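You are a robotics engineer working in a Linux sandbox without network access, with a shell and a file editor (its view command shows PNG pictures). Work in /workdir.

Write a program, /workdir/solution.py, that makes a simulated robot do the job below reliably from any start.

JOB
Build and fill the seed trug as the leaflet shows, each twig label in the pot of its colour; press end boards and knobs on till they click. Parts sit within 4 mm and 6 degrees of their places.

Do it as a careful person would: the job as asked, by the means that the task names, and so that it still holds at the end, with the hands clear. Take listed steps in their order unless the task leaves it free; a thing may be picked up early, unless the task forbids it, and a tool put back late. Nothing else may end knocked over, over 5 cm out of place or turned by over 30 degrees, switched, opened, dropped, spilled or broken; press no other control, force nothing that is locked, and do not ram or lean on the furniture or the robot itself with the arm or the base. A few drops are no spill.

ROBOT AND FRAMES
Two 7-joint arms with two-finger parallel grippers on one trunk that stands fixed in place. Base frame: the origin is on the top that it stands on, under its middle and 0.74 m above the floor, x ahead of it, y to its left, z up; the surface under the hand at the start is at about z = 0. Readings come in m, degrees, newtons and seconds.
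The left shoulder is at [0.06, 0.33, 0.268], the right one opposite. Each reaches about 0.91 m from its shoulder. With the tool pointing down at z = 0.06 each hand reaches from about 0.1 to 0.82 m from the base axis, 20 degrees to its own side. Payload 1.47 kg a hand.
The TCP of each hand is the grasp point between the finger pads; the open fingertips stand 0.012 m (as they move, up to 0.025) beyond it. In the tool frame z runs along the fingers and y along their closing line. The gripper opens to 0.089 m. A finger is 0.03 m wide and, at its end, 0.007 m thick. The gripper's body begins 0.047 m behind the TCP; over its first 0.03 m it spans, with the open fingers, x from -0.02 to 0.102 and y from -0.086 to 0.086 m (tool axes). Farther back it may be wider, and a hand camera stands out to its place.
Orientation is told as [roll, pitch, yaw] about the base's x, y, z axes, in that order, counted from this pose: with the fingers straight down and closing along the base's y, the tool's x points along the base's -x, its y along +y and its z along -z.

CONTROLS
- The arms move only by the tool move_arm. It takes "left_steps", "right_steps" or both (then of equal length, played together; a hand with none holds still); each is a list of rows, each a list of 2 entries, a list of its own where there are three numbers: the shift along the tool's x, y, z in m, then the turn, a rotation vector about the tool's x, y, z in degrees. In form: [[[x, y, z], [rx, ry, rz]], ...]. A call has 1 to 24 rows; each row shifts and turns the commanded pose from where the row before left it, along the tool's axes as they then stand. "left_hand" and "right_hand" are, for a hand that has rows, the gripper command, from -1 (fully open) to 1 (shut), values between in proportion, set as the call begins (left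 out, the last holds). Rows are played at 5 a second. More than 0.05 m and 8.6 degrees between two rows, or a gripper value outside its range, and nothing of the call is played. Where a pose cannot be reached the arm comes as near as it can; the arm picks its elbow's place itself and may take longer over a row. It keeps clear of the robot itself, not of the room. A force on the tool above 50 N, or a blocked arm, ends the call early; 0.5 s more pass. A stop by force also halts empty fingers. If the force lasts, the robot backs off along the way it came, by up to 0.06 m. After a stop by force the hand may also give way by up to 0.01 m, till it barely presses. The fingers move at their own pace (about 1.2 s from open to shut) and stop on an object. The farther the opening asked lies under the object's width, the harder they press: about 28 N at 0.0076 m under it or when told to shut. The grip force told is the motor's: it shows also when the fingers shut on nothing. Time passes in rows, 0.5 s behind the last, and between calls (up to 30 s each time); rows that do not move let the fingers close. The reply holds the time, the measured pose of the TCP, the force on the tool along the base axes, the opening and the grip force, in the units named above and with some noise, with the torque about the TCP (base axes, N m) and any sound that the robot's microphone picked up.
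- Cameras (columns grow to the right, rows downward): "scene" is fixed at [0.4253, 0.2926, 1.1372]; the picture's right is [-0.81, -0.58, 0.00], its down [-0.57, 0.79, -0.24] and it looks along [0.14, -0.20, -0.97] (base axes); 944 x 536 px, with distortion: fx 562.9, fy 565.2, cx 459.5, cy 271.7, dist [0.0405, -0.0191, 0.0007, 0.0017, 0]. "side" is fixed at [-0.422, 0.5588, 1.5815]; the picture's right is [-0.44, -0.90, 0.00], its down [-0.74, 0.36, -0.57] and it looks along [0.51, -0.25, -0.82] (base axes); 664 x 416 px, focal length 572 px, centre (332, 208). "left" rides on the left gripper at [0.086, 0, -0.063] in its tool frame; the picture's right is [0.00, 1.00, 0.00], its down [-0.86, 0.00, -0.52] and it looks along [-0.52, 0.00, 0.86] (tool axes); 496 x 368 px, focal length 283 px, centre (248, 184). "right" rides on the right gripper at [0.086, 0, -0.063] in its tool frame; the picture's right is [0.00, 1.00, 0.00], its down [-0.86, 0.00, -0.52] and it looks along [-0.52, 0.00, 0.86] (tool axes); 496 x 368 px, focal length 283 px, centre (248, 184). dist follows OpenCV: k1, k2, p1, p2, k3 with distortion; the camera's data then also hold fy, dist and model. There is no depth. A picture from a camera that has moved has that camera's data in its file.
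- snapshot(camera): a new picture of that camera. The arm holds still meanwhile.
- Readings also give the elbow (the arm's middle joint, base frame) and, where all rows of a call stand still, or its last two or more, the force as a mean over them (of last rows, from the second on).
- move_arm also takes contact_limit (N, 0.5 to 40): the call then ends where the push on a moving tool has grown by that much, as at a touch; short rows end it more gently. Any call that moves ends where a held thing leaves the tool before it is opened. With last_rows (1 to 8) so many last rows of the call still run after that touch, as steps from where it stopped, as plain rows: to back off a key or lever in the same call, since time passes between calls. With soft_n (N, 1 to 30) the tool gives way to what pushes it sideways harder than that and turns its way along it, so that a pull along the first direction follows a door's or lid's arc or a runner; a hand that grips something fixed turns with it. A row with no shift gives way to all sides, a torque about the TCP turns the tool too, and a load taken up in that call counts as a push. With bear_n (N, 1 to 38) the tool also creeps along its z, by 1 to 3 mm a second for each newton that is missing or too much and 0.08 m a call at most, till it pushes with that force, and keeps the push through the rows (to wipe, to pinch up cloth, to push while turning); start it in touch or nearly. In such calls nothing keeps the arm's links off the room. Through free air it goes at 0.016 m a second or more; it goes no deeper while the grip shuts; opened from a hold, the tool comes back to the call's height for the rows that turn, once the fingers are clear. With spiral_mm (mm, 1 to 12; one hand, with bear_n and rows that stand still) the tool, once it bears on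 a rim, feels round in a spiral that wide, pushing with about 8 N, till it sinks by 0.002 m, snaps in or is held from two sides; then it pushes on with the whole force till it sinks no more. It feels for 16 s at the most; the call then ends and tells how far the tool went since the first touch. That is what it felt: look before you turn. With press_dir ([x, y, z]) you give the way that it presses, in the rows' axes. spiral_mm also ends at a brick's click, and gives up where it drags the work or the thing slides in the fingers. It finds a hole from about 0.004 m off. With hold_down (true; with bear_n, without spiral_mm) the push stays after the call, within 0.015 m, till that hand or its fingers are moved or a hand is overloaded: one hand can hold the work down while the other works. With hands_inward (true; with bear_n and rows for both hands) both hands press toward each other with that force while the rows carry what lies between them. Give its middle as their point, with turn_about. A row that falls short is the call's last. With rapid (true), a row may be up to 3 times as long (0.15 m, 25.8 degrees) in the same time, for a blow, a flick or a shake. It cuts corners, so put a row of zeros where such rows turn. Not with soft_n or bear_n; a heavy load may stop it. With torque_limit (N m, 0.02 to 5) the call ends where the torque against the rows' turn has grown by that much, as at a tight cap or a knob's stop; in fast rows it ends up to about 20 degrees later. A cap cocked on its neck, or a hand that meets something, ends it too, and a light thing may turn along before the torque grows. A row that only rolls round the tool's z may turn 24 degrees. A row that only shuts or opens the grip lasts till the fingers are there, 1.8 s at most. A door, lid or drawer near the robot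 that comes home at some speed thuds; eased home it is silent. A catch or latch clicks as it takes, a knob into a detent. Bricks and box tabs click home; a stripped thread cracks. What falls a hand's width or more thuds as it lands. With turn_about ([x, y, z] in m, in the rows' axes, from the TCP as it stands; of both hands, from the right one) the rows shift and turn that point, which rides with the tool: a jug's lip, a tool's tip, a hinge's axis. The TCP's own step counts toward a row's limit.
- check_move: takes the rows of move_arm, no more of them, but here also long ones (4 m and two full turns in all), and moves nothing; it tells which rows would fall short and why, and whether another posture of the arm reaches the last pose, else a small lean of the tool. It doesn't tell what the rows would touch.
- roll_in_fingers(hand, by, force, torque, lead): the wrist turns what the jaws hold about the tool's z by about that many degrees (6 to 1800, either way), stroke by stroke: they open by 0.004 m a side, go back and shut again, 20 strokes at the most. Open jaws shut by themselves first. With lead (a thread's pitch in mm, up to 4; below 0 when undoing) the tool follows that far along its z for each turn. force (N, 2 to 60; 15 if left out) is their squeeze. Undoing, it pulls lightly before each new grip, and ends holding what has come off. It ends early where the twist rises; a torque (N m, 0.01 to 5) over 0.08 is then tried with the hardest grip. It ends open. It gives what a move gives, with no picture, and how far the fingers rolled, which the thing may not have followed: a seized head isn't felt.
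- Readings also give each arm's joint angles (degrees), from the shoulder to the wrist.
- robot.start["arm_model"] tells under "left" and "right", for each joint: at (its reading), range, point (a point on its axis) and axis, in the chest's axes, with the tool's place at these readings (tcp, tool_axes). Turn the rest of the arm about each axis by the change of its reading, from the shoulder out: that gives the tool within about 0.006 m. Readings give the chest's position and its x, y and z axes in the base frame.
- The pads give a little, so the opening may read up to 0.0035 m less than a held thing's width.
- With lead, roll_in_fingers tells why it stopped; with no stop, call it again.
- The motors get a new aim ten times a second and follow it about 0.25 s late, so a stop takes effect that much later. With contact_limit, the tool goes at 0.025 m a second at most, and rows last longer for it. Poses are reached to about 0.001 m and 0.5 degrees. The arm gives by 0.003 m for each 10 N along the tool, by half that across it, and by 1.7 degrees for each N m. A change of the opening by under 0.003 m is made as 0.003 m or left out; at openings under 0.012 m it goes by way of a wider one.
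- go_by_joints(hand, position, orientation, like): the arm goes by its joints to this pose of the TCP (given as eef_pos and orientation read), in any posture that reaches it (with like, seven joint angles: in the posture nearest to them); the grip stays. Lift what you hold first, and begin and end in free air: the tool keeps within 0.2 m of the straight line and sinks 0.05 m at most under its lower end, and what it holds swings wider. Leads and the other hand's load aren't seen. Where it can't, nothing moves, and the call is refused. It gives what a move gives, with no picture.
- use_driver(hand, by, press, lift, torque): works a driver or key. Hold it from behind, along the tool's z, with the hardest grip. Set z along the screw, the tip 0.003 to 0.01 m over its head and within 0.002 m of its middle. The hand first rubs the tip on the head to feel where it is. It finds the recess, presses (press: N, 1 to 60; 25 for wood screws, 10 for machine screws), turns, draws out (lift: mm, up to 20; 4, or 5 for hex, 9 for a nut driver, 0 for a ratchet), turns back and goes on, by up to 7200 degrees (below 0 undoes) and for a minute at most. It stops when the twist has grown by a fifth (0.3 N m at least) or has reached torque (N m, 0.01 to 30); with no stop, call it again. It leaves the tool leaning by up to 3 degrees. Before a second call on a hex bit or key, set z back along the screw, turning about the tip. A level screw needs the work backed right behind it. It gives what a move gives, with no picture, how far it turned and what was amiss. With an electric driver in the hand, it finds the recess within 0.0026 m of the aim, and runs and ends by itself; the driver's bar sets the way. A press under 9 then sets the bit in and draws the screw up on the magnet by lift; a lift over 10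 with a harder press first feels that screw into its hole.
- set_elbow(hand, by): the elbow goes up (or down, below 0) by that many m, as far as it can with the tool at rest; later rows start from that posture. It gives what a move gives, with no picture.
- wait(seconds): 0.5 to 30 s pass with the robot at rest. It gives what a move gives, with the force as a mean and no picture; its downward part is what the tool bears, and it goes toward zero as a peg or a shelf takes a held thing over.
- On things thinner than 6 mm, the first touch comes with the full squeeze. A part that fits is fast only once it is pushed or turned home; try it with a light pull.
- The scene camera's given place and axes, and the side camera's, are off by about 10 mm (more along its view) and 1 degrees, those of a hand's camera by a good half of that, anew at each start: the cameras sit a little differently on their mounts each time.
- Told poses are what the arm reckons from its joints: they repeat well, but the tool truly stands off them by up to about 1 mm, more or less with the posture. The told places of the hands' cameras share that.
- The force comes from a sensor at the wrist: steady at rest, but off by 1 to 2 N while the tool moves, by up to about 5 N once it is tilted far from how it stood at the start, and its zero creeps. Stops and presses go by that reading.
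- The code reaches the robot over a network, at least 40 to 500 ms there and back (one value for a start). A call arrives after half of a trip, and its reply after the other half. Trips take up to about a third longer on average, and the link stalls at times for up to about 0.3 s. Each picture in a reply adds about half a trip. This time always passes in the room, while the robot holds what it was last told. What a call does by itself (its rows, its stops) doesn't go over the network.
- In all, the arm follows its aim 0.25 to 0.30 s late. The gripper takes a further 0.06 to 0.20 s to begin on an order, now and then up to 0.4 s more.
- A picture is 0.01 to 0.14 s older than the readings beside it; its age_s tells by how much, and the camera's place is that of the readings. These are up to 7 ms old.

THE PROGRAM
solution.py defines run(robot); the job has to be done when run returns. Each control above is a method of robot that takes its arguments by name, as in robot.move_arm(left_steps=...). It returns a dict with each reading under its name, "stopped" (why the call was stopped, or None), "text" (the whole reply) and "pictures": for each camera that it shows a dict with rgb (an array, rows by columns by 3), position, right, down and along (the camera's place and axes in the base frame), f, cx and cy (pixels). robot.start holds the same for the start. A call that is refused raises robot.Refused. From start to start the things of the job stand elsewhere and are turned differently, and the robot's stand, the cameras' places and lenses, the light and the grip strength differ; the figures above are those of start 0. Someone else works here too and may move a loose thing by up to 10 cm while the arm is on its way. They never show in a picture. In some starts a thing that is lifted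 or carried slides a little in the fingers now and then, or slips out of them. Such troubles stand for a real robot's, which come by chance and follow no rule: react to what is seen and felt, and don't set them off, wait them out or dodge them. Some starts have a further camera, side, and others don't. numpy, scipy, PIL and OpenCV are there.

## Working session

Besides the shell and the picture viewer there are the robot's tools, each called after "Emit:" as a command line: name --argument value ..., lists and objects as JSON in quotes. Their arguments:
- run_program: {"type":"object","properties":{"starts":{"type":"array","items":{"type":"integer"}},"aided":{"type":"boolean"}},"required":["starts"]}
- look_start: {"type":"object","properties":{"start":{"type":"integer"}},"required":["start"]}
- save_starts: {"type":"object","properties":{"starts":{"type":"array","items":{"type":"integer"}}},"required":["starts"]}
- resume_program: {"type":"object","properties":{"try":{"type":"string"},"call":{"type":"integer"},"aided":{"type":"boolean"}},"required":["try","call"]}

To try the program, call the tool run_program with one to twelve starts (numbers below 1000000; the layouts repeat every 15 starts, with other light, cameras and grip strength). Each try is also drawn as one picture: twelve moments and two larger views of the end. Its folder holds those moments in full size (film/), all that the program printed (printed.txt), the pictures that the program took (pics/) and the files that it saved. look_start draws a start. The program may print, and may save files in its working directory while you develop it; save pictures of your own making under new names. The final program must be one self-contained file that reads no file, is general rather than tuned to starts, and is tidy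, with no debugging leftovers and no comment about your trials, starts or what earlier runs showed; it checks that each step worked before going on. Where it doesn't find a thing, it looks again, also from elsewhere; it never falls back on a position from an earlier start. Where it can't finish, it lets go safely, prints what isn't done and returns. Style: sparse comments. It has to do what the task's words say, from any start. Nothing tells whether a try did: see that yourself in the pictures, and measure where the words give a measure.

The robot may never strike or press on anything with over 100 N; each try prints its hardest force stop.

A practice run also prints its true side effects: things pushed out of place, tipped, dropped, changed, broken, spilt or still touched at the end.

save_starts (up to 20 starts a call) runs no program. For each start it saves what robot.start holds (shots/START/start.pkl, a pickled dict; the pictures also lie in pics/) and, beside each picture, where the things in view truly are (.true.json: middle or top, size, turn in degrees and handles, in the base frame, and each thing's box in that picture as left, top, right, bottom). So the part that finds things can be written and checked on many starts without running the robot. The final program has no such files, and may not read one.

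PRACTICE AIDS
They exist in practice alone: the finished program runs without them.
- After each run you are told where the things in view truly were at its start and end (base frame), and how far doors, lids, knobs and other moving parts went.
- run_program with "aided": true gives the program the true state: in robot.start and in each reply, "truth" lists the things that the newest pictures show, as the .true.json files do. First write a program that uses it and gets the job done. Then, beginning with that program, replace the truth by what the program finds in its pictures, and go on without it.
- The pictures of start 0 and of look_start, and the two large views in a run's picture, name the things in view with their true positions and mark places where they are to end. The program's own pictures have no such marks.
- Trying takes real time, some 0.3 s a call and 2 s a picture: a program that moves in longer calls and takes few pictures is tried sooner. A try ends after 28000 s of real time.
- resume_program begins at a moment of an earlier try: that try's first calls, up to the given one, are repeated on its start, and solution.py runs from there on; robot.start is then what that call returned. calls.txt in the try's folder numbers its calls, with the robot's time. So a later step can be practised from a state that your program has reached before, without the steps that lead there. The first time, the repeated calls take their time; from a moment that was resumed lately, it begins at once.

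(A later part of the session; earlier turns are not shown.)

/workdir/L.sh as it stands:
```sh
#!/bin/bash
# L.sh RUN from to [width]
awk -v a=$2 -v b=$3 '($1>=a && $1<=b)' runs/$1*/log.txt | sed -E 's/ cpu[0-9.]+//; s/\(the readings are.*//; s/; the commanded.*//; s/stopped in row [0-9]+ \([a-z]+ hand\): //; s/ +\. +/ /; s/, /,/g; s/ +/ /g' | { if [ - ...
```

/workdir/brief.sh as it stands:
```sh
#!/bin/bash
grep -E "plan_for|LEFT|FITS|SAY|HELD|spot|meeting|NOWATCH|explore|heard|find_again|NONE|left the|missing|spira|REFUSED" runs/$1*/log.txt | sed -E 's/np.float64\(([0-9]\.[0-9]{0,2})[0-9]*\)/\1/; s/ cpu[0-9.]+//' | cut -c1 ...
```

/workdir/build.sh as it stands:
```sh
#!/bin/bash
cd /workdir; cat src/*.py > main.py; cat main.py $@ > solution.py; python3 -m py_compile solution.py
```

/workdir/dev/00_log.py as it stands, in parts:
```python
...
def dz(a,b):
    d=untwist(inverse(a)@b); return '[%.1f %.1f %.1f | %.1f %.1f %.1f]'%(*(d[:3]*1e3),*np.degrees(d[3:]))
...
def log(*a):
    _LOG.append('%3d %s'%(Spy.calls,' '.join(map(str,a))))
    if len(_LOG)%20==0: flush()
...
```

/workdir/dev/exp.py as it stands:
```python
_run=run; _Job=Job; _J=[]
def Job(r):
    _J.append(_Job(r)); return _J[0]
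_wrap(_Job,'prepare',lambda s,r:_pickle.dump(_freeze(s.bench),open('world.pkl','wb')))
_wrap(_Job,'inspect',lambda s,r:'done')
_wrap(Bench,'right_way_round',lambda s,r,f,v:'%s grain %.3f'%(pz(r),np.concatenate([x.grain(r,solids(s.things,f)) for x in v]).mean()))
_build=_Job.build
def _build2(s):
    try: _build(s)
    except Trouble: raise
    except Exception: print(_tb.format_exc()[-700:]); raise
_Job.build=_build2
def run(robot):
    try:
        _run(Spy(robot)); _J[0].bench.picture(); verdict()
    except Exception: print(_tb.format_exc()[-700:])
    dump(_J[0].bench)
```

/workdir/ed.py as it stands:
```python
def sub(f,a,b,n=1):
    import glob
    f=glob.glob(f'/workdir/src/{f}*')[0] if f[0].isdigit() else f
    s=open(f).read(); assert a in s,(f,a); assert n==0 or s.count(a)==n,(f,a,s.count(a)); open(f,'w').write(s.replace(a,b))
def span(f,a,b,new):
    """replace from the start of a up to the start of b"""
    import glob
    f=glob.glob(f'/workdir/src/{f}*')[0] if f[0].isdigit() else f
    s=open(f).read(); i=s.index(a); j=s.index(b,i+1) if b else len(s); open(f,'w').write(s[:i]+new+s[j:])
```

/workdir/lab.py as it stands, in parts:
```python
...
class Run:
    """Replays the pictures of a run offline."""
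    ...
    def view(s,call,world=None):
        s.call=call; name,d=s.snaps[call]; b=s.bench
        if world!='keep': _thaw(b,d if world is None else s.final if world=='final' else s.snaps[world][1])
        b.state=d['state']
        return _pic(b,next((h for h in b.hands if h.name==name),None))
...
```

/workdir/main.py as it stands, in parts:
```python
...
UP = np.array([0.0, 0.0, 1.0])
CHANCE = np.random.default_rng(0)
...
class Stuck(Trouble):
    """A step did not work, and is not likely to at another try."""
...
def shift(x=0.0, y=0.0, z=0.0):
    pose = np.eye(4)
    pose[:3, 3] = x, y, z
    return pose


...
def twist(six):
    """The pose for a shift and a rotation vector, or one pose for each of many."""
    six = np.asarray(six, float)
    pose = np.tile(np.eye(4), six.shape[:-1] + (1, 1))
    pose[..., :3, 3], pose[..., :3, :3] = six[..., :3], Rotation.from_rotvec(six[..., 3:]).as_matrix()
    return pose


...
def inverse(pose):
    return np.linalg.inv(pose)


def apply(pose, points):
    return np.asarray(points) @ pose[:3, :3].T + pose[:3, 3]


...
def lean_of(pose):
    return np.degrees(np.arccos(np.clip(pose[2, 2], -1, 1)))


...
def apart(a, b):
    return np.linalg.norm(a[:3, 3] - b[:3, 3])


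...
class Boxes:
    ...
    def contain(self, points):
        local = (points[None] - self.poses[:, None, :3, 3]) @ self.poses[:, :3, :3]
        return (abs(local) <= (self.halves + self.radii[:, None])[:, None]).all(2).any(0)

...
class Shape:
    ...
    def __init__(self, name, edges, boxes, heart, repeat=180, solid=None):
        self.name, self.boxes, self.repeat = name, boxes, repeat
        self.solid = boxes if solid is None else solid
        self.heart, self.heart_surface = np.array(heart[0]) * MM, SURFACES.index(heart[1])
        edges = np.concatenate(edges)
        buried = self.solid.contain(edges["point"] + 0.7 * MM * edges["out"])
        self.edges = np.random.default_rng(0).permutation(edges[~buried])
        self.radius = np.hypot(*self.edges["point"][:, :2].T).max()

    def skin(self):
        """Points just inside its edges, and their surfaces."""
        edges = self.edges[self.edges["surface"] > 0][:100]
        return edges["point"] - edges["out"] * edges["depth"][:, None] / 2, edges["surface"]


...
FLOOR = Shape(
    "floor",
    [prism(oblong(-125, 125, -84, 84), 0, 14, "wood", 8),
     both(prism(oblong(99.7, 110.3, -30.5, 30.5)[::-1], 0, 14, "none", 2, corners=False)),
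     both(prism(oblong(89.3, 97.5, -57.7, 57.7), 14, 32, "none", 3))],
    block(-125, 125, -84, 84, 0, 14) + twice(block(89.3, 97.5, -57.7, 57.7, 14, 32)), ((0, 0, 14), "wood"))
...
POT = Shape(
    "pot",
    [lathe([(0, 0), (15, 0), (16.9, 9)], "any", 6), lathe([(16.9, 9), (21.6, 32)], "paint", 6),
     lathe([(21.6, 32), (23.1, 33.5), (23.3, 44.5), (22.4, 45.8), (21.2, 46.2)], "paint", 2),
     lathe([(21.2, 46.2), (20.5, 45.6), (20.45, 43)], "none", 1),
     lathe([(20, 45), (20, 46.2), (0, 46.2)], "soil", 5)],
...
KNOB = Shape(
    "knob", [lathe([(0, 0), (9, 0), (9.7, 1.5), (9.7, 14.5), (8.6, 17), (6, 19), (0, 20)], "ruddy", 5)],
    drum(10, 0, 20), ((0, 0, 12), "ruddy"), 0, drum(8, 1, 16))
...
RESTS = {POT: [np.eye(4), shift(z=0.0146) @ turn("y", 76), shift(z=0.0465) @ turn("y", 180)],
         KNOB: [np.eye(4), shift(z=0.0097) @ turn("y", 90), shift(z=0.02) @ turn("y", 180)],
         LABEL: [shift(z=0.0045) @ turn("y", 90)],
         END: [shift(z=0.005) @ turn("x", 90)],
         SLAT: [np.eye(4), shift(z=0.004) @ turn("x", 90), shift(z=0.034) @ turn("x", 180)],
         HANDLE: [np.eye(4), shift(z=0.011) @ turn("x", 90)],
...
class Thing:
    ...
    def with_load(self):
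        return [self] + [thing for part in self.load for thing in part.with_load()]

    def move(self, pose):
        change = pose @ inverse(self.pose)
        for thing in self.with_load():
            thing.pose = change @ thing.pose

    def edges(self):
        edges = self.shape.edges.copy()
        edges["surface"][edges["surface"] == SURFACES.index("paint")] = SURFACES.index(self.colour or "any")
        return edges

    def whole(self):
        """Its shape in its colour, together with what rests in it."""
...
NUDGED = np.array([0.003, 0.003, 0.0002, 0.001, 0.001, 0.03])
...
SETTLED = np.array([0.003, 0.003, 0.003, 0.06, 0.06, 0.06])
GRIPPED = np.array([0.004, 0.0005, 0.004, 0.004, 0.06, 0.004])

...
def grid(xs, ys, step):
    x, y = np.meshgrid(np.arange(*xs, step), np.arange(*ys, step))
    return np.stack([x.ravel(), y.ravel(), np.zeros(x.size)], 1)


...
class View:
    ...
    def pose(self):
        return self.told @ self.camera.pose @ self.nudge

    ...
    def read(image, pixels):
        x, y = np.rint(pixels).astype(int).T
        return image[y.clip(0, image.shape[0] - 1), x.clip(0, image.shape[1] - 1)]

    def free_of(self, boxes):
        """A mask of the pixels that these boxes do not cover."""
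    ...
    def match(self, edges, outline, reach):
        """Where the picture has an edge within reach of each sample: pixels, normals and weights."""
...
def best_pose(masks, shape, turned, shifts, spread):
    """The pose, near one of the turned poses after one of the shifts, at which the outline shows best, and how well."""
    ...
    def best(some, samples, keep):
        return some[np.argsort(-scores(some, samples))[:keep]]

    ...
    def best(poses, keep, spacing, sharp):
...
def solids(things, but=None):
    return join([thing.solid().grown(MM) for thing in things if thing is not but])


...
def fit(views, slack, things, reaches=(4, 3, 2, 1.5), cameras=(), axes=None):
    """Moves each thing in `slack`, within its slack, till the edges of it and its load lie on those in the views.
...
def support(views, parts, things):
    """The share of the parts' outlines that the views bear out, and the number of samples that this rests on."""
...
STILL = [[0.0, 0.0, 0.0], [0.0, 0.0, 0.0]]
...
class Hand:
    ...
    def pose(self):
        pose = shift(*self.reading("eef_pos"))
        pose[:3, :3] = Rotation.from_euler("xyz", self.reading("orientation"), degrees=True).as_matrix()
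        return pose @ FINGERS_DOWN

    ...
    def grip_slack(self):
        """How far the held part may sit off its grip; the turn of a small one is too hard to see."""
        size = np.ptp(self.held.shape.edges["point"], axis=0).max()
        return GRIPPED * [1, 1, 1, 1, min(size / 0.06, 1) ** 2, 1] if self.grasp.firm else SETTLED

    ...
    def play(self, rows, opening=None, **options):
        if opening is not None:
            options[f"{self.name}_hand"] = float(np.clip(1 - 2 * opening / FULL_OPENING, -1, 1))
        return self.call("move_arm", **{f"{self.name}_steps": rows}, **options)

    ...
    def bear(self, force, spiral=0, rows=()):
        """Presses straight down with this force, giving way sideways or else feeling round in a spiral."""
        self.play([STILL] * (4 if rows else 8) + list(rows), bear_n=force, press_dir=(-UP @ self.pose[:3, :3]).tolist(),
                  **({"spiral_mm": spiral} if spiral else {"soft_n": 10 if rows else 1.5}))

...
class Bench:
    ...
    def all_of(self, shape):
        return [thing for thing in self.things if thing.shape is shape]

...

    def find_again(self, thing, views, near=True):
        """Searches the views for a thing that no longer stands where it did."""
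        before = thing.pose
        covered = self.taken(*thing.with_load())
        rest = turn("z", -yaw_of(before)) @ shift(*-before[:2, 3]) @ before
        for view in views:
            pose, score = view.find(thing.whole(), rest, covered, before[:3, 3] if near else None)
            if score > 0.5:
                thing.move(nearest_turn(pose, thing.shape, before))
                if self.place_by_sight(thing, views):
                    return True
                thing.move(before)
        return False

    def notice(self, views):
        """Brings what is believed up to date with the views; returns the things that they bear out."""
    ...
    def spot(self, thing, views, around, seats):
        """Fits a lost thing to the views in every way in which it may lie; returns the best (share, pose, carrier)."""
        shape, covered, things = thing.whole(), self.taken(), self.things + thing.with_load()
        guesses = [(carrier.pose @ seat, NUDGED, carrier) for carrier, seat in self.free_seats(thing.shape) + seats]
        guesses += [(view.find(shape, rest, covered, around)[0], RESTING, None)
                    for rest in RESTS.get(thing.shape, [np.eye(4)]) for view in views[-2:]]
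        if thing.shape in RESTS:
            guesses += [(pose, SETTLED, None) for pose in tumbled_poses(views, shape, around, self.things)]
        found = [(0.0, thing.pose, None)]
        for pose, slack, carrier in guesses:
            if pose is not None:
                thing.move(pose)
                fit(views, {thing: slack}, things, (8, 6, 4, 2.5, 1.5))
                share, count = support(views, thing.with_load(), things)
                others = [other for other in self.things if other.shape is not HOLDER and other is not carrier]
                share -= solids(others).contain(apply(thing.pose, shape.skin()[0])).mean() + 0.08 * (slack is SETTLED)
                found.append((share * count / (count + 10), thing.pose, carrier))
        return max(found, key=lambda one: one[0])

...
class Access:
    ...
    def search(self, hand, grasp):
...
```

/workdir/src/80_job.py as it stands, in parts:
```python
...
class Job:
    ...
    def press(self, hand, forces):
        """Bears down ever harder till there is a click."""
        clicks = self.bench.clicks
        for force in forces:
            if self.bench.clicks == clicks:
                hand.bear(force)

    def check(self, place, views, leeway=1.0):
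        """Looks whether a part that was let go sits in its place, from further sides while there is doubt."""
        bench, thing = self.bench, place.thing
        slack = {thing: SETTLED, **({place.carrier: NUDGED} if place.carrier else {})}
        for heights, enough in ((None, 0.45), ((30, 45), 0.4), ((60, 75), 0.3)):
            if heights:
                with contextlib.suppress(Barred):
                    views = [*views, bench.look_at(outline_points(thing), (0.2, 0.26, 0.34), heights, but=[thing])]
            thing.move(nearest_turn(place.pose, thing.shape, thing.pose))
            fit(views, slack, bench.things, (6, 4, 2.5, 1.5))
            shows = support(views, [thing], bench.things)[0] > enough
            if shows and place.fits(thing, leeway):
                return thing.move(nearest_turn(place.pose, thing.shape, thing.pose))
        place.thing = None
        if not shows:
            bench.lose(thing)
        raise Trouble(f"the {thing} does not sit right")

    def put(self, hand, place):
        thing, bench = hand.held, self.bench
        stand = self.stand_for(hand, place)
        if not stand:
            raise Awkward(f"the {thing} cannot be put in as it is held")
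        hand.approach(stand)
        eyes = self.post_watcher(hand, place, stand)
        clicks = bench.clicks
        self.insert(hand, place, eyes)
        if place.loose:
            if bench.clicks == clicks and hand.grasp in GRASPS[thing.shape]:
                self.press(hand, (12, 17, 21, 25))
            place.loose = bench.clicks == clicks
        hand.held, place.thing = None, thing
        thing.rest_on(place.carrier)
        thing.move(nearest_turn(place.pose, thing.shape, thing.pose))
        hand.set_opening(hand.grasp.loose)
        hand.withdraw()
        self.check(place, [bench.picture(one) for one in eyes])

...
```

```bash
cd /workdir && python3 - <<'E'
from ed import sub
sub('40','''def tumbled_poses(''','''def perched_pose(views, shape, seat):
    """The pose, cocked or perched near a seat, at which the shape shows best."""
    heart, swing = shift(*shape.heart), min(0.35, 0.012 / np.ptp(shape.edges["point"], axis=0).max() * 2)

    def spread(some, scale, step=0.002):
        noise = CHANCE.normal(size=(len(some), 6)) * np.repeat([step, swing / 3], 3) * scale
        return some @ heart @ twist(noise) @ inverse(heart)

    shifts = np.concatenate([grid((-0.012, 0.013), (-0.012, 0.013), 0.004) + z * UP for z in np.arange(0, 0.03, 0.004)])
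    masks = {view: view.free_of(view.body) for view in views}
    return best_pose(masks, shape, spread(np.tile(seat, (50, 1, 1)), 3, 0), shifts, spread)[0]


def tumbled_poses(''')
E
./build.sh dev/00_log.py dev/exp.py; cat > t_perch.py <<'E'
"""perched alternatives at checks"""
from lab import *
import re,collections
res=[]; lim=float(os.environ.get('LIM',.75))
def test(views,t,b,tag):
    fit(views,{t:SETTLED,t.carrier:NUDGED},b.things,(6,4,2.5,1.5)); s=support(views,[t],b.things); p=t.pose
    if s[0]<lim:
        t0=time.time(); t.move(perched_pose(views,t.whole(),t.pose)); fit(views,{t:SETTLED},b.things,(4,2.5,1.5)); a=support(views,[t],b.things)
        d=np.linalg.norm(apply(p,t.shape.heart)-apply(t.pose,t.shape.heart))*1e3
        res.append((round(a[0]-s[0],2),str(t),tag,round(s[0],2),s[1],round(a[0],2),a[1],round(d),round(abs(lean_of(t.pose))),round(time.time()-t0,1))); t.move(p)
    else: res.append((-9,str(t),tag,round(s[0],2),s[1]))
for name in sys.argv[1:]:
    r=Run(name); L=open(r.dir+'/log.txt').read().split('\n'); armed=False; pics=[]; allp=[]
    for l in L:
        if 'insert LEFT' in l: armed=True; pics=[]
        m=re.match(r' *(\d+) PIC (\w+)',l)
        if m: pics.append(int(m[1])); allp.append(int(m[1]))
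        m=re.match(r' *(\d+) FITS (.*) True',l)
        if m and armed:
            armed=False; nm=m[2]
            views=[r.view(c) for c in pics[:2]]; b=r.bench
            h=[t for t in b.things if str(t)==nm and t.carrier and t.carrier.shape in (FLOOR,POT)]
            if not h: continue
            t=min(h,key=lambda t:min(apart(t.pose,k.pose) for k in b.hands if k.opening<.08)) if len(h)>1 and any(k.opening<.08 for k in b.hands) else h[-1]
            test(views,t,b,name[:3]+name[9:]+':'+m[1])
        m=re.match(r' *(\d+) inspect done',l)
        if m:
            k=max(i for i,x in enumerate(L) if 'heard: snap' in x and int(x.split()[0])<int(m[1])); c0=int(L[k].split()[0])
            cs=[c for c in allp if c>c0]; cs=[c for c in cs if c>c0+4][:2]
            if len(cs)<2: continue
            views=[r.view(c) for c in cs]; b=r.bench; b.notice(views)
            for t in b.all_of(FLOOR)[0].with_load()[1:]: test(views,t,b,name[:3]+name[9:]+':I%d'%cs[0])
res.sort(reverse=True)
for x in res[:14]: sys.stdout.write(str([float(v) if isinstance(v,np.floating) else v for v in x])+'\n')
sys.stdout.write(f'{len(res)} {sum(x[0]>-9 for x in res)}\n')
for key in ('end','slat','plate','pot','label','handle','knob'):
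    V=[x[3] for x in res if x[1].split()[-1 if key!='end' else 0]==key and ':I' in x[2]]; sys.stdout.write(f'{key} {np.percentile(V,[0,5,25,50]).round(2)}\n')
E
R=$(ls runs | grep -E '^03[89]' | grep -v -E '038_start87|039_start92'); time python3 t_perch.py $R 2>&1 | tail -30
```

```text
[0.32, 'knob', '039116:654', 0.42, 53, 0.74, 68, 7, 11, 0.2]
[0.14, 'green pot', '03994:343', 0.66, 71, 0.8, 56, 2, 2, 0.2]
[0.09, 'blue pot', '039104:279', 0.65, 46, 0.74, 50, 3, 1, 0.2]
[0.08, 'blue pot', '03899:254', 0.55, 60, 0.63, 59, 1, 2, 0.2]
[0.07, 'green pot', '03883:378', 0.69, 68, 0.77, 64, 2, 4, 0.2]
[0.06, 'blue pot', '03876:267', 0.6, 58, 0.67, 57, 1, 1, 0.2]
[0.05, 'yellow pot', '03994:236', 0.74, 76, 0.79, 42, 1, 10, 0.2]
[0.05, 'green pot', '039100:I650', 0.6, 67, 0.65, 63, 2, 3, 0.3]
[0.05, 'blue pot', '03886:261', 0.71, 65, 0.76, 71, 1, 2, 0.2]
[0.05, 'blue pot', '03883:I636', 0.63, 49, 0.69, 48, 1, 1, 0.3]
[0.05, 'blue pot', '03883:292', 0.61, 76, 0.66, 73, 0, 1, 0.2]
[0.04, 'purple pot', '03890:359', 0.69, 59, 0.73, 64, 1, 1, 0.2]
[0.04, 'green pot', '03883:I636', 0.71, 51, 0.74, 47, 2, 4, 0.3]
[0.03, 'green pot', '03880:358', 0.55, 66, 0.58, 66, 1, 1, 0.2]
680 111
end [0.83 0.85 0.9  0.92]
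slat [0.79 0.87 0.92 0.94]
plate [0.71 0.72 0.75 0.76]
pot [0.43 0.47 0.63 0.74]
label [0.7  0.72 0.78 0.8 ]
handle [0.92 0.92 0.94 0.97]
knob [0.78 0.82 0.94 1.  ]
real	4m11.144s
user	4m5.001s
sys	0m0.978s
```

```bash
cd /workdir && cat > t_perch2.py <<'E'
from lab import *
r=Run('039_start116'); views=[r.view(c) for c in (652,653)]; b=r.bench
t=min(b.all_of(KNOB),key=lambda t:t.pose[1,3]); p=t.pose
for rot in (0.06,0.3):
  for sharp in (1,3):
    o=[]
    for k in range(6):
        sh=t.whole(); sh.edges['depth'][::2]/=sharp
        t.move(perched_pose(views,sh,p)); l0=lean_of(t.pose); fit(views,{t:np.r_[SETTLED[:3],rot,rot,rot]},b.things,(6,4,2.5,1.5)); a=support(views,[t],b.things)
        o.append('%.0f>%.0f %.2f'%(l0,lean_of(t.pose),a[0]))
    print(rot,sharp,o)
print(dz(p,t.pose))
E
python3 t_perch2.py
```

```text
0.06 1 ['2>3 0.69', '6>4 0.70', '19>19 0.48', '20>22 0.89', '15>19 0.91', '14>15 0.56']
0.06 3 ['46>46 0.64', '49>45 0.77', '58>56 0.64', '44>37 0.88', '46>47 0.80', '44>38 0.82']
0.3 1 ['15>29 0.95', '14>29 0.91', '8>27 0.93', '3>27 0.95', '11>27 0.92', '21>29 0.93']
0.3 3 ['26>26 0.71', '33>32 0.56', '46>29 0.93', '30>32 0.69', '8>14 0.84', '47>50 0.56']
[8.6 7.2 9.1 | 31.0 -40.4 -44.9]
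```

```bash
cd /workdir && python3 - <<'E'
from ed import sub
sub('40','''GRIPPED = np''','''PERCHED = np.array([0.003, 0.003, 0.003, 0.3, 0.3, 0.3])
GRIPPED = np''')
sub('40','''min(0.35, 0.012 / np.ptp(shape.edges["point"], axis=0).max() * 2)''','''min(0.35, 0.024 / shape.size)''')
sub('30','''        self.radius = np.hypot(*self.edges["point"][:, :2].T).max()
''','''        self.radius = np.hypot(*self.edges["point"][:, :2].T).max()
        self.size = np.ptp(self.edges["point"], axis=0).max()
''')
sub('50','''        size = np.ptp(self.held.shape.edges["point"], axis=0).max()
        return GRIPPED * [1, 1, 1, 1, min(size / 0.06, 1) ** 2, 1] if self.grasp.firm else SETTLED''','''        return GRIPPED * [1, 1, 1, 1, min(self.held.shape.size / 0.06, 1) ** 2, 1] if self.grasp.firm else SETTLED''')
sub('50','''        self.play([STILL] * (4 if rows else 8) + list(rows), bear_n=force, press_dir=(-UP @ self.pose[:3, :3]).tolist(),
                  **({"spiral_mm": spiral} if spiral else {"soft_n": 10 if rows else 1.5}))''','''        manner = {"spiral_mm": spiral} if spiral else {"soft_n": 10 if rows else 1.5}
        self.play([STILL] * (4 if rows else 8) + list(rows), bear_n=force,
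                  press_dir=(-UP @ self.pose[:3, :3]).tolist(), **manner)''')
sub('60','''        if thing.shape in RESTS:
            guesses += [(pose, SETTLED, None) for pose in tumbled_poses(views, shape, around, self.things)]
''','''        if thing.shape in RESTS:
            guesses += [(pose, SETTLED, None) for pose in tumbled_poses(views, shape, around, self.things)]
            guesses += [(perched_pose(views, shape, carrier.pose @ seat), PERCHED, carrier) for carrier, seat in seats]
''')
sub('60','''                share -= solids(others).contain(apply(thing.pose, shape.skin()[0])).mean() + 0.08 * (slack is SETTLED)
''','''                share -= solids(others).contain(apply(thing.pose, shape.skin()[0])).mean()
                share -= 0.08 * (slack is SETTLED) + 0.15 * (slack is PERCHED)
''')
sub('60','''    def find_again(''','''    def seems_perched(self, thing, views):
        """Whether the views bear out a cocked or perched pose much better than the one believed."""
        believed, share = thing.pose, support(views, [thing], self.things)[0]
        if share > 0.75:
            return False
        thing.move(perched_pose(views, thing.whole(), believed))
        fit(views, {thing: PERCHED}, self.things, (6, 4, 2.5, 1.5))
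        gain = support(views, [thing], self.things)[0] - share
        thing.move(believed)
        return gain > 0.25

    def find_again(''')
sub('80','''            shows = support(views, [thing], bench.things)[0] > enough
''','''            shows = support(views, [thing], bench.things)[0] > enough and not bench.seems_perched(thing, views)
''')
sub('80','''        """Bears down ever harder till there is a click."""
        clicks = self.bench.clicks
        for force in forces:
            if self.bench.clicks == clicks:
''','''        """Bears down ever harder till there is a click, unless the hand slides off."""
        clicks, start = self.bench.clicks, hand.pose
        for force in forces:
            if self.bench.clicks == clicks and np.linalg.norm((hand.pose - start)[:2, 3]) < 0.004:
''')
sub('80','''        if place.loose:
            raise Stuck(f"the {thing} did not click")''','''        if place.loose:
            self.check(place, [])
            raise Stuck(f"the {thing} did not click")''')
E
grep -n "def check" -A22 src/80_job.py | head -5; sed -i 's/fit(views,{t:SETTLED},b.things,(4,2.5,1.5))/fit(views,{t:PERCHED},b.things,(6,4,2.5,1.5))/' t_perch.py; ./build.sh dev/00_log.py dev/exp.py;  R=$(ls runs | grep -E '^03[89]' | grep -v -E '038_start87|039_start92'); time python3 t_perch.py $R 2>&1 | head -8
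```

```text
311:    def check(self, place, views, leeway=1.0):
312-        """Looks whether a part that was let go sits in its place, from further sides while there is doubt."""
313-        bench, thing = self.bench, place.thing
314-        slack = {thing: SETTLED, **({place.carrier: NUDGED} if place.carrier else {})}
315-        for heights, enough in ((None, 0.45), ((30, 45), 0.4), ((60, 75), 0.3)):
[0.52, 'knob', '039116:654', 0.42, 53, 0.93, 59, 8, 27, 0.2]
[0.18, 'green pot', '03987:445', 0.61, 61, 0.78, 60, 0, 1, 0.2]
[0.13, 'purple label', '03880:I635', 0.71, 102, 0.83, 102, 2, 5, 0.2]
[0.13, 'green pot', '03899:346', 0.71, 58, 0.84, 56, 1, 2, 0.2]
[0.11, 'blue label', '039100:I650', 0.72, 104, 0.83, 100, 3, 4, 0.2]
[0.1, 'blue pot', '03899:254', 0.55, 60, 0.65, 57, 1, 3, 0.2]
[0.09, 'yellow pot', '03994:236', 0.74, 76, 0.82, 73, 0, 1, 0.2]
[0.09, 'purple pot', '03997:I643', 0.65, 57, 0.74, 57, 2, 1, 0.2]
real	4m2.170s
user	3m57.929s
sys	0m0.852s
```

```bash
cd /workdir && python3 - <<'E'
from ed import sub
sub('60','''        gain = support(views, [thing], self.things)[0] - share
        thing.move(believed)
        return gain > 0.25
''','''        gain = support(views, [thing], self.things)[0] - share
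        off = apply(thing.pose - believed, thing.shape.heart)
        thing.move(believed)
        return gain > 0.2 and np.linalg.norm(off) > 0.0045
''')
E
grep -n "def apply" -A4 src/10_geometry.py; cat > dev/k116.py <<'E'
_prep3=_Job.prepare
def _prep4(s):
    _prep3(s)
    st=min(s.steps[-2:],key=lambda st:st.pose[1,3]); st.loose=True
    try: s.check(st,[])
    except Trouble as t: print('K',t)
_Job.prepare=_prep4
E
python3 mkresume.py 039_start116 653; ./build.sh dev/00_log.py dev/exp.py dev/resume.py dev/k116.py
```

```text
61:def apply(pose, points):
62-    return np.asarray(points) @ pose[:3, :3].T + pose[:3, 3]
63-
64-
65-def unit(v):
039_start116 call 653 log 653 off 0
```

Emit:
resume_program --try "039_start116" --call 653 --aided true

```text
start 116: the program ran to its end; ended at 1393 s after 58 calls; force stops 0; side effects: none; picture: runs/040_start116/film.png
truly, at the start (base frame, m): trug floor middle [0.434, -0.115, 0.016], turned -106.0 degrees; side slat middle [0.673, 0.095, 0.029], turned -17.0 degrees; side slat middle [0.688, 0.145, 0.029], turned -17.0 degrees; pot plate middle [0.194, 0.025, 0.012], turned 4.0 degrees; red thumb pot middle [0.093, -0.209, 0.023], turned 171.0 degrees; red twig label middle [0.692, -0.031, 0.049], turned 11.0 degrees; yellow thumb pot middle [0.709, -0.267, 0.023], turned 166.0 degrees; yellow twig label middle [0.809, -0.007, 0.049], turned 12.0 degrees; blue thumb pot middle [0.635, -0.197, 0.023], turned -87.0 degrees; blue twig label middle [0.613, -0.046, 0.049], turned 11.0 degrees; purple thumb pot middle [0.715, -0.163, 0.023], turned -77.0 degrees; purple twig label middle [0.77, -0.015, 0.049], turned 12.0 degrees; white thumb pot middle [0.082, -0.104, 0.023], turned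 125.0 degrees; white twig label middle [0.731, -0.023, 0.049], turned 12.0 degrees; green thumb pot middle [0.258, -0.181, 0.023], turned 33.0 degrees; green twig label middle [0.653, -0.039, 0.049], turned 12.0 degrees
truly, at the end (base frame, m): trug floor middle [0.433, -0.113, 0.016], turned -107.0 degrees; side slat middle [0.5, -0.134, 0.033], turned -107.0 degrees; side slat middle [0.366, -0.093, 0.033], turned -107.0 degrees; pot plate middle [0.434, -0.113, 0.035], turned 73.0 degrees; red thumb pot middle [0.485, -0.061, 0.037], turned -70.0 degrees; red twig label middle [0.484, -0.061, 0.07], turned -20.0 degrees; yellow thumb pot middle [0.466, -0.124, 0.037], turned 152.0 degrees; yellow twig label middle [0.468, -0.123, 0.07], turned -24.0 degrees; blue thumb pot middle [0.447, -0.187, 0.037], turned -59.0 degrees; blue twig label middle [0.447, -0.187, 0.07], turned -76.0 degrees; purple thumb pot middle [0.419, -0.039, 0.037], turned 10.0 degrees; purple twig label middle [0.42, -0.039, 0.07], turned 10.0 degrees; white thumb pot middle [0.399, -0.104, 0.037], turned -147.0 degrees; white twig label middle [0.399, -0.104, 0.07], turned -19.0 degrees; green thumb pot middle [0.38, -0.167, 0.037], turned 30.0 degrees; green twig label middle [0.381, -0.164, 0.07], turned -23.0 degrees
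K the knob does not sit right
The trug is built and filled.
TRUE board x0, slat x2 0.7/0, plate x1 1.0/0, b pot x6 1.3/0, label x6 2.0/4, andle x0, knob x0
real 734 s cpu 69 s
```

```bash
cd /workdir && ./brief.sh 040_start116 200
```

```text
  0 FITS end board True [-0.0 -0.0 -0.0 | 0.0 -0.0 0.0]
  0 FITS end board True [0.0 0.0 -0.0 | 0.0 -0.0 0.0]
  0 FITS slat True [-0.0 -0.0 0.0 | -0.0 0.0 -0.0]
  0 FITS slat True [-0.0 0.0 0.0 | -0.0 -0.0 -0.0]
  0 FITS pot plate True [0.0 -0.0 0.0 | 0.0 -0.0 -0.0]
  0 FITS red pot True [-0.8 -1.1 0.0 | 0.0 -0.0 0.0]
  0 FITS yellow pot True [1.1 1.1 0.1 | 0.0 0.0 0.0]
  0 FITS blue pot True [0.5 0.4 -0.1 | -0.0 0.0 0.0]
  0 FITS purple pot True [-1.2 -0.7 -0.1 | 0.0 0.0 0.0]
  0 FITS white pot True [-0.1 0.9 0.1 | -0.0 0.0 0.0]
  0 FITS green pot True [-1.4 0.5 0.0 | -0.0 0.0 -0.0]
  0 FITS red label True [-0.0 0.0 -0.0 | -0.0 -0.0 -0.0]
  0 FITS yellow label True [0.0 0.0 0.0 | -0.0 -0.0 -0.0]
  0 FITS blue label True [0.0 -0.0 -0.0 | 0.0 -0.0 0.0]
  0 FITS purple label True [-0.0 0.0 0.0 | -0.0 -0.0 0.0]
  0 FITS white label True [0.0 -0.0 -0.0 | -0.0 0.0 0.0]
  0 FITS green label True [0.0 0.0 -0.0 | -0.0 0.0 0.0]
  0 FITS handle True [0.0 0.0 -0.0 | -0.0 0.0 0.0]
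  0 FITS knob True [0.0 0.0 0.0 | 0.0 0.0 -0.0]
  0 FITS knob True [0.0 0.0 0.0 | 0.0 0.0 -0.0]
  7 spot knob n2 0.41 (415.1 -214.7 148.6 y-97.6 l58.7) floor
 10 spot knob n3 0.48 (404.4 -213.7 144.4 y-93.5 l27.7) floor
 15 spot knob n4 0.48 (406.4 -214.2 144.4 y-69.4 l19.8) floor
 20 spot knob n5 0.76 (403.9 -214.0 144.8 y-62.2 l28.4) floor
 20 FITS knob False [1.1 0.4 6.5 | -22.2 17.7 0.0]
 20 plan_for knob right tilt 0 cost 3.8 (403.9 -214.0 144.8 y-17.6 l28.4) 
 29 HELD knob slide [0.1 -0.1 0.9 | 0.0 -0.3 0.0] sup [[0.9, 21.0]]
 35 HELD knob slide [-0.3 -0.2 1.1 | 0.0 -0.3 -0.0] sup [[1.0, 18.0], [0.8, 20.0]] carrier [0.1 -0.7 0.1 | -0.0 -0.0 0.1] [[0.65, 450.0], [0.6, 297.0]]
 38 HELD knob slide [-0.3 -0.3 1.1 | 0.0 -0.3 -0.0] sup [[1.0, 15.0], [0.65, 20.0]] carrier [0.1 -1.3 0.2 | 0.1 -0.0 0.7] [[0.75, 454.0], [0.71, 275.0]]
 39 insert LEFT [0.2 0.9 -1.0 | -0.2 -0.2 -0.0]
 42   . move r 8 bear_=21 soft_=1.5 t1357 [404.3, -213.0, 161.7] F [3.0, -0.9, 18.6] w19.6 q [19, -16, 0, 145, 1, 50, -47]  heard: snap
 43   . move r 1 right=0.36 t1358 [404.1, -212.9, 162.5] F [0.5, -0.5, -0.5] w27.9 q [19, -16, 0, 145, 1, 51, -47]  heard: pop
 46 FITS knob True [-0.8 0.6 1.5 | 0.1 -0.1 0.0]
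 55 find_again label holder False (710.5 -26.1 -0.5 y11.5 l0.1)
 55 FITS end board True [-0.3 0.2 -0.1 | -0.0 0.1 0.2]
 55 FITS end board True [0.5 0.0 -0.3 | -0.1 -0.1 0.1]
 55 FITS slat True [-0.3 0.5 0.3 | 1.1 -0.1 -0.1]
 55 FITS slat True [-0.3 0.2 0.5 | -0.6 -0.1 0.1]
 55 FITS pot plate True [-0.0 0.7 -0.5 | -0.1 -0.2 -0.1]
 55 FITS red pot True [-0.6 0.4 0.6 | 0.4 -0.5 -0.0]
 55 FITS yellow pot True [2.7 2.3 -0.0 | 3.2 -2.3 0.0]
 55 FITS blue pot True [0.0 1.2 0.3 | 0.7 -0.3 -0.0]
 55 FITS purple pot True [-0.9 0.0 -0.1 | -0.2 -0.5 0.0]
 55 FITS white pot True [-1.4 1.3 -0.5 | 0.3 -0.0 -0.0]
 55 FITS green pot True [-3.0 1.0 -0.2 | 2.7 3.9 0.0]
 55 FITS red label True [0.4 0.5 0.6 | -0.2 -0.1 -0.0]
 55 FITS yellow label True [4.1 0.4 -0.7 | 2.5 -4.6 0.0]
 55 FITS blue label True [-1.0 -0.7 -0.9 | -0.6 0.8 -0.0]
 55 FITS purple label True [0.7 0.1 0.1 | 0.3 -0.4 -0.0]
 55 FITS white label True [-4.0 1.9 -1.1 | 1.2 2.0 0.0]
 55 FITS green label True [-1.5 2.1 1.8 | 6.2 1.1 0.0]
 55 FITS handle True [0.8 -0.1 -0.2 | 0.3 -0.1 -0.4]
 55 FITS knob True [0.4 -0.1 -0.1 | 0.4 0.3 0.0]
 55 FITS knob True [-0.1 0.2 1.1 | -0.6 -0.6 0.0]
```

View /workdir/runs/040_start116/film.png

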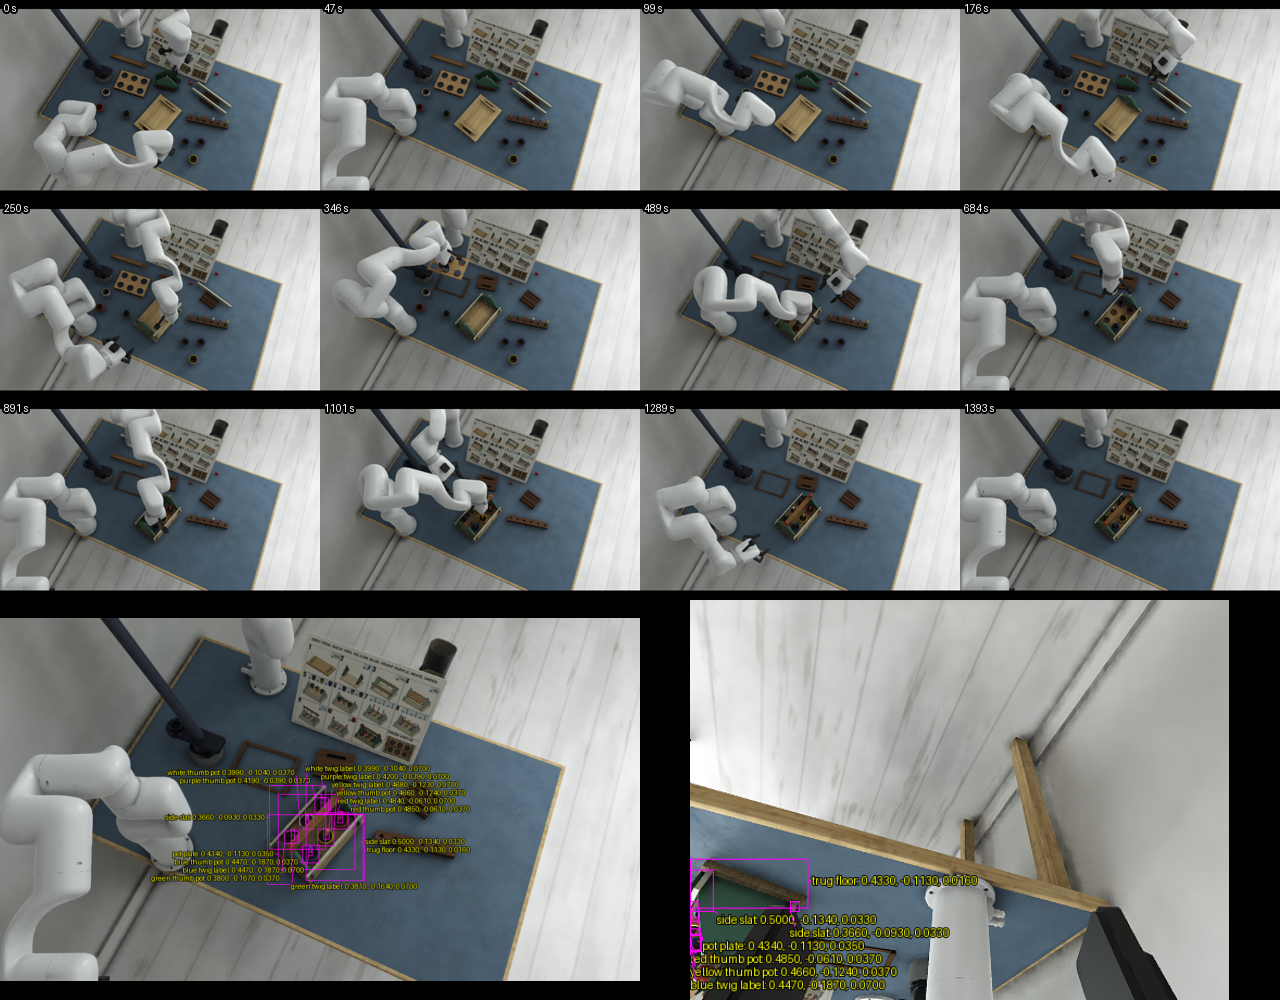

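```bash
cd /workdir && grep -ho "heard: .*" runs/*/log.txt | sort | uniq -c | sort -rn | head -20; grep -l "pop" runs/*/log.txt; grep -B3 -A2 "pop" runs/0[0-3]*/log.txt | cut -c1-200 | head -40; ./L.sh 040_start116 36 47 200; cat runs/040_start116/calls.txt | sed -n 690,700p | cut -c1-200
```

```text
    286 heard: snap
      3 heard: pop
      2 heard: thud | stopped (left hand): the held thing left the tool; the commanded pose is now the measured one
      2 heard: thud
      2 heard: snap | hardest press of base, trunk or arm so far: 33 N
      1 heard: thud | stopped (right hand): the held thing left the tool; the commanded pose is now the measured one
      1 heard: snap, snap
runs/039_start104/log.txt
runs/039_start96/log.txt
runs/040_start116/log.txt
runs/039_start104/log.txt-684   . move l 8 bear_=12 soft_=1.5 t1731 [441.0, 274.3, 167.7] F [-1.4, -0.2, 11.9] w19.1 q [9, -12, 0, 140, 0, 51, -54]  
runs/039_start104/log.txt-685   . move l 8 bear_=17 soft_=1.5 t1734 [440.9, 274.2, 163.4] F [-1.2, -0.8, 16.4] w19.4 q [9, -12, 0, 141, 0, 50, -54]  
runs/039_start104/log.txt-686   . move l 8 bear_=21 soft_=1.5 t1736 [440.9, 274.1, 162.7] F [-0.9, 0.6, 21.3] w19.4 q [9, -11, -1, 140, 1, 51, -55]  heard: snap
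runs/039_start104/log.txt:687   . move l 1 left_=0.36 t1739 [440.8, 274.5, 163.7] F [-0.1, -0.5, -0.1] w28.1 q [9, -11, -1, 140, 1, 51, -55]  heard: pop
runs/039_start104/log.txt-688   . move l 9  t1742 [436.3, 274.4, 204.3] F [0.1, -0.7, -0.5] w28.1 q [9, -15, -1, 136, 0, 60, -54]  
runs/039_start104/log.txt-689 PIC right
--
runs/039_start96/log.txt-621   . move l 8 bear_=17 soft_=1.5 t1248 [385.9, 109.7, 163.4] F [-1.9, 1.4, 17.1] w19.6 q [34, -10, 1, 139, 0, 50, -6]  
runs/039_start96/log.txt-622   . move l 8 bear_=21 soft_=1.5 t1250 [385.8, 109.7, 163.4] F [1.8, 1.0, 19.2] w19.6 q [34, -10, 1, 140, 0, 50, -6]  
runs/039_start96/log.txt-623   . move l 8 bear_=25 soft_=1.5 t1253 [385.9, 109.7, 163.1] F [-1.4, 1.4, 26.3] w19.6 q [33, -10, 1, 139, 0, 50, -6]  heard: snap
runs/039_start96/log.txt:624   . move l 1 left_=0.36 t1255 [385.7, 110.0, 163.7] F [0.2, 0.8, 0.6] w28.0 q [33, -10, 1, 139, 0, 50, -6]  heard: pop
runs/039_start96/log.txt-625   . move l 9  t1258 [381.1, 112.6, 199.9] F [0.1, 0.7, 0.6] w28.0 q [33, -14, 1, 136, 0, 58, -6]  
runs/039_start96/log.txt-626 PIC right
 36 move r 12 conta=6 t1346 [403.3,-213.6,184.4] F [0.3,-0.1,-0.4] w19.6 
 37 PIC left
 38 PIC right
 38 HELD knob slide [-0.3 -0.3 1.1 | 0.0 -0.3 -0.0] sup [[1.0,15.0],[0.65,20.0]] carrier [0.1 -1.3 0.2 | 0.1 -0.0 0.7] [[0.75,454.0],[0.71,275.0]]
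 39 move r 13 conta=5 t1350 [404.2,-213.4,169.7] F [0.4,-0.3,0.2] w19.6 TOUCH
 39 insert LEFT [0.2 0.9 -1.0 | -0.2 -0.2 -0.0]
 40 move r 8 bear_=12 soft_=1.5 t1352 [404.4,-212.9,166.3] F [0.5,0.0,10.7] w19.1 
 41 move r 8 bear_=17 soft_=1.5 t1354 [404.3,-212.7,162.2] F [1.1,-1.5,14.4] w19.6 
 42 move r 8 bear_=21 soft_=1.5 t1357 [404.3,-213.0,161.7] F [3.0,-0.9,18.6] w19.6 heard: snap
 43 move r 1 right=0.36 t1358 [404.1,-212.9,162.5] F [0.5,-0.5,-0.5] w27.9 heard: pop
 44 move r 9 t1361 [399.7,-214.2,204.9] F [0.5,-0.3,-0.3] w27.9 
 45 PIC left
 46 PIC right
 46 FITS knob True [-0.8 0.6 1.5 | 0.1 -0.1 0.0]
 47 move r 1 right=-1 t1364 [399.7,-214.2,204.7] F [0.6,-0.2,-0.4] w88.9 
690 1346.0 s snapshot
691 1346.1 s snapshot
692 1350.1 s move_arm
693 1352.2 s move_arm
694 1354.4 s move_arm
695 1356.6 s move_arm
696 1358.5 s move_arm
697 1360.9 s move_arm
698 1361.0 s snapshot
699 1361.1 s snapshot
700 1363.7 s move_arm
```

```bash
cd /workdir && cat > t_pop.py <<'E'
import sys,re,glob,numpy as np
out=[]
for f in sorted(glob.glob('runs/0[2-9][0-9]*/log.txt')):
    L=open(f).read().split('\n'); cur=None
    def P(l):
        m=re.match(r' *(\d+) +\. move (\w) (\d+) (.*?)t\d+ \[(.*?)\] F \[(.*?)\] w([\d.]+)',l)
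        return m and (np.array(eval(m[5])),eval(m[6])[2],float(m[7]),m[4])
    for k,l in enumerate(L):
        m=re.match(r' *\d+ plan_for (.*?) (left|right) tilt (\d+)',l)
        if m: cur=m[1]; tilt=m[3]; t0=None
        if 'insert LEFT' in l: t0=P(L[k-1])
        if 'snap' in l and cur=='knob' and P(l) and t0:
            p=P(l); n=next(x for x in L[k+1:] if P(x)); q=P(n)
            fz=[re.search(r'FITS knob \w+ \[\S+ \S+ (\S+)',x) for x in L[k:k+12]]; fz=next((float(x[1]) for x in fz if x),None)
            out.append((p[2]>3,round(float(p[0][2]-t0[0][2]),1),tilt,p[3][:8],p[1],round(float(q[0][2]-p[0][2]),1),'POP' if 'pop' in n else '',fz,f[5:-8].replace('_start',':')))
G=sorted(o[1:] for o in out if o[0]); print(len(G),len(out))
for o in G[:22]: print(*o)
print(np.percentile([o[0] for o in G],[10,25,50,75,90]),np.percentile([o[6] for o in G if o[6] is not None and not o[5]],[0,10,50,90,100]))
import collections; print(collections.Counter(o[2] for o in G),collections.Counter(o[3] for o in out if not o[0]))
E
python3 t_pop.py
```

```text
86 117
-8.0 0 bear_=21 18.6 0.8 POP 1.5 040:116
-6.9 0 bear_=21 20.1 -0.1  -0.9 035:67
-6.2 0 bear_=17 15.9 -0.1  0.1 022:41
-6.2 0 bear_=23 21.9 -0.1  -0.4 020:33
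-6.1 0 bear_=17 15.6 -0.1  0.1 039:102
-6.0 0 bear_=25 24.5 0.0  0.2 030:45
-5.9 0 bear_=17 16.2 -0.1  -0.3 030:48
-5.8 0 bear_=17 14.9 -0.1  -1.2 039:94
-5.8 0 bear_=17 15.0 0.0  -0.4 036:89
-5.7 0 bear_=17 17.1 0.0  -0.7 039:93
-5.7 0 bear_=17 18.1 -0.1  -0.2 030:56
-5.7 0 bear_=21 20.5 -0.1  -0.0 038:85
-5.6 0 bear_=17 16.3 -0.1  -1.1 022:41
-5.6 0 bear_=17 16.4 -0.1  -0.8 022:43
-5.5 0 bear_=17 15.2 -0.1  -0.1 039:100
-5.5 0 bear_=17 15.4 0.0  -0.6 038:83
-5.5 0 bear_=17 15.7 -0.1  -0.3 030:46
-5.5 0 bear_=17 16.3 -0.1  0.4 039:100
-5.5 0 bear_=17 16.9 -0.1  -0.7 022:39
-5.5 0 bear_=17 18.0 -0.1  0.8 022:44
-5.5 10 bear_=21 21.2 0.0  -0.4 022:42
-5.4 0 bear_=21 19.9 -0.1  -0.3 035:74
[-5.75  -5.375 -4.45  -3.025 -2.3  ] [-1.4 -0.7 -0.2  0.3  0.9]
Counter({'bear_=17': 71, 'bear_=21': 10, 'bear_=25': 4, 'bear_=23': 1}) Counter({'bear_=20': 22, 'bear_=14': 7, 'bear_=16': 2})
```

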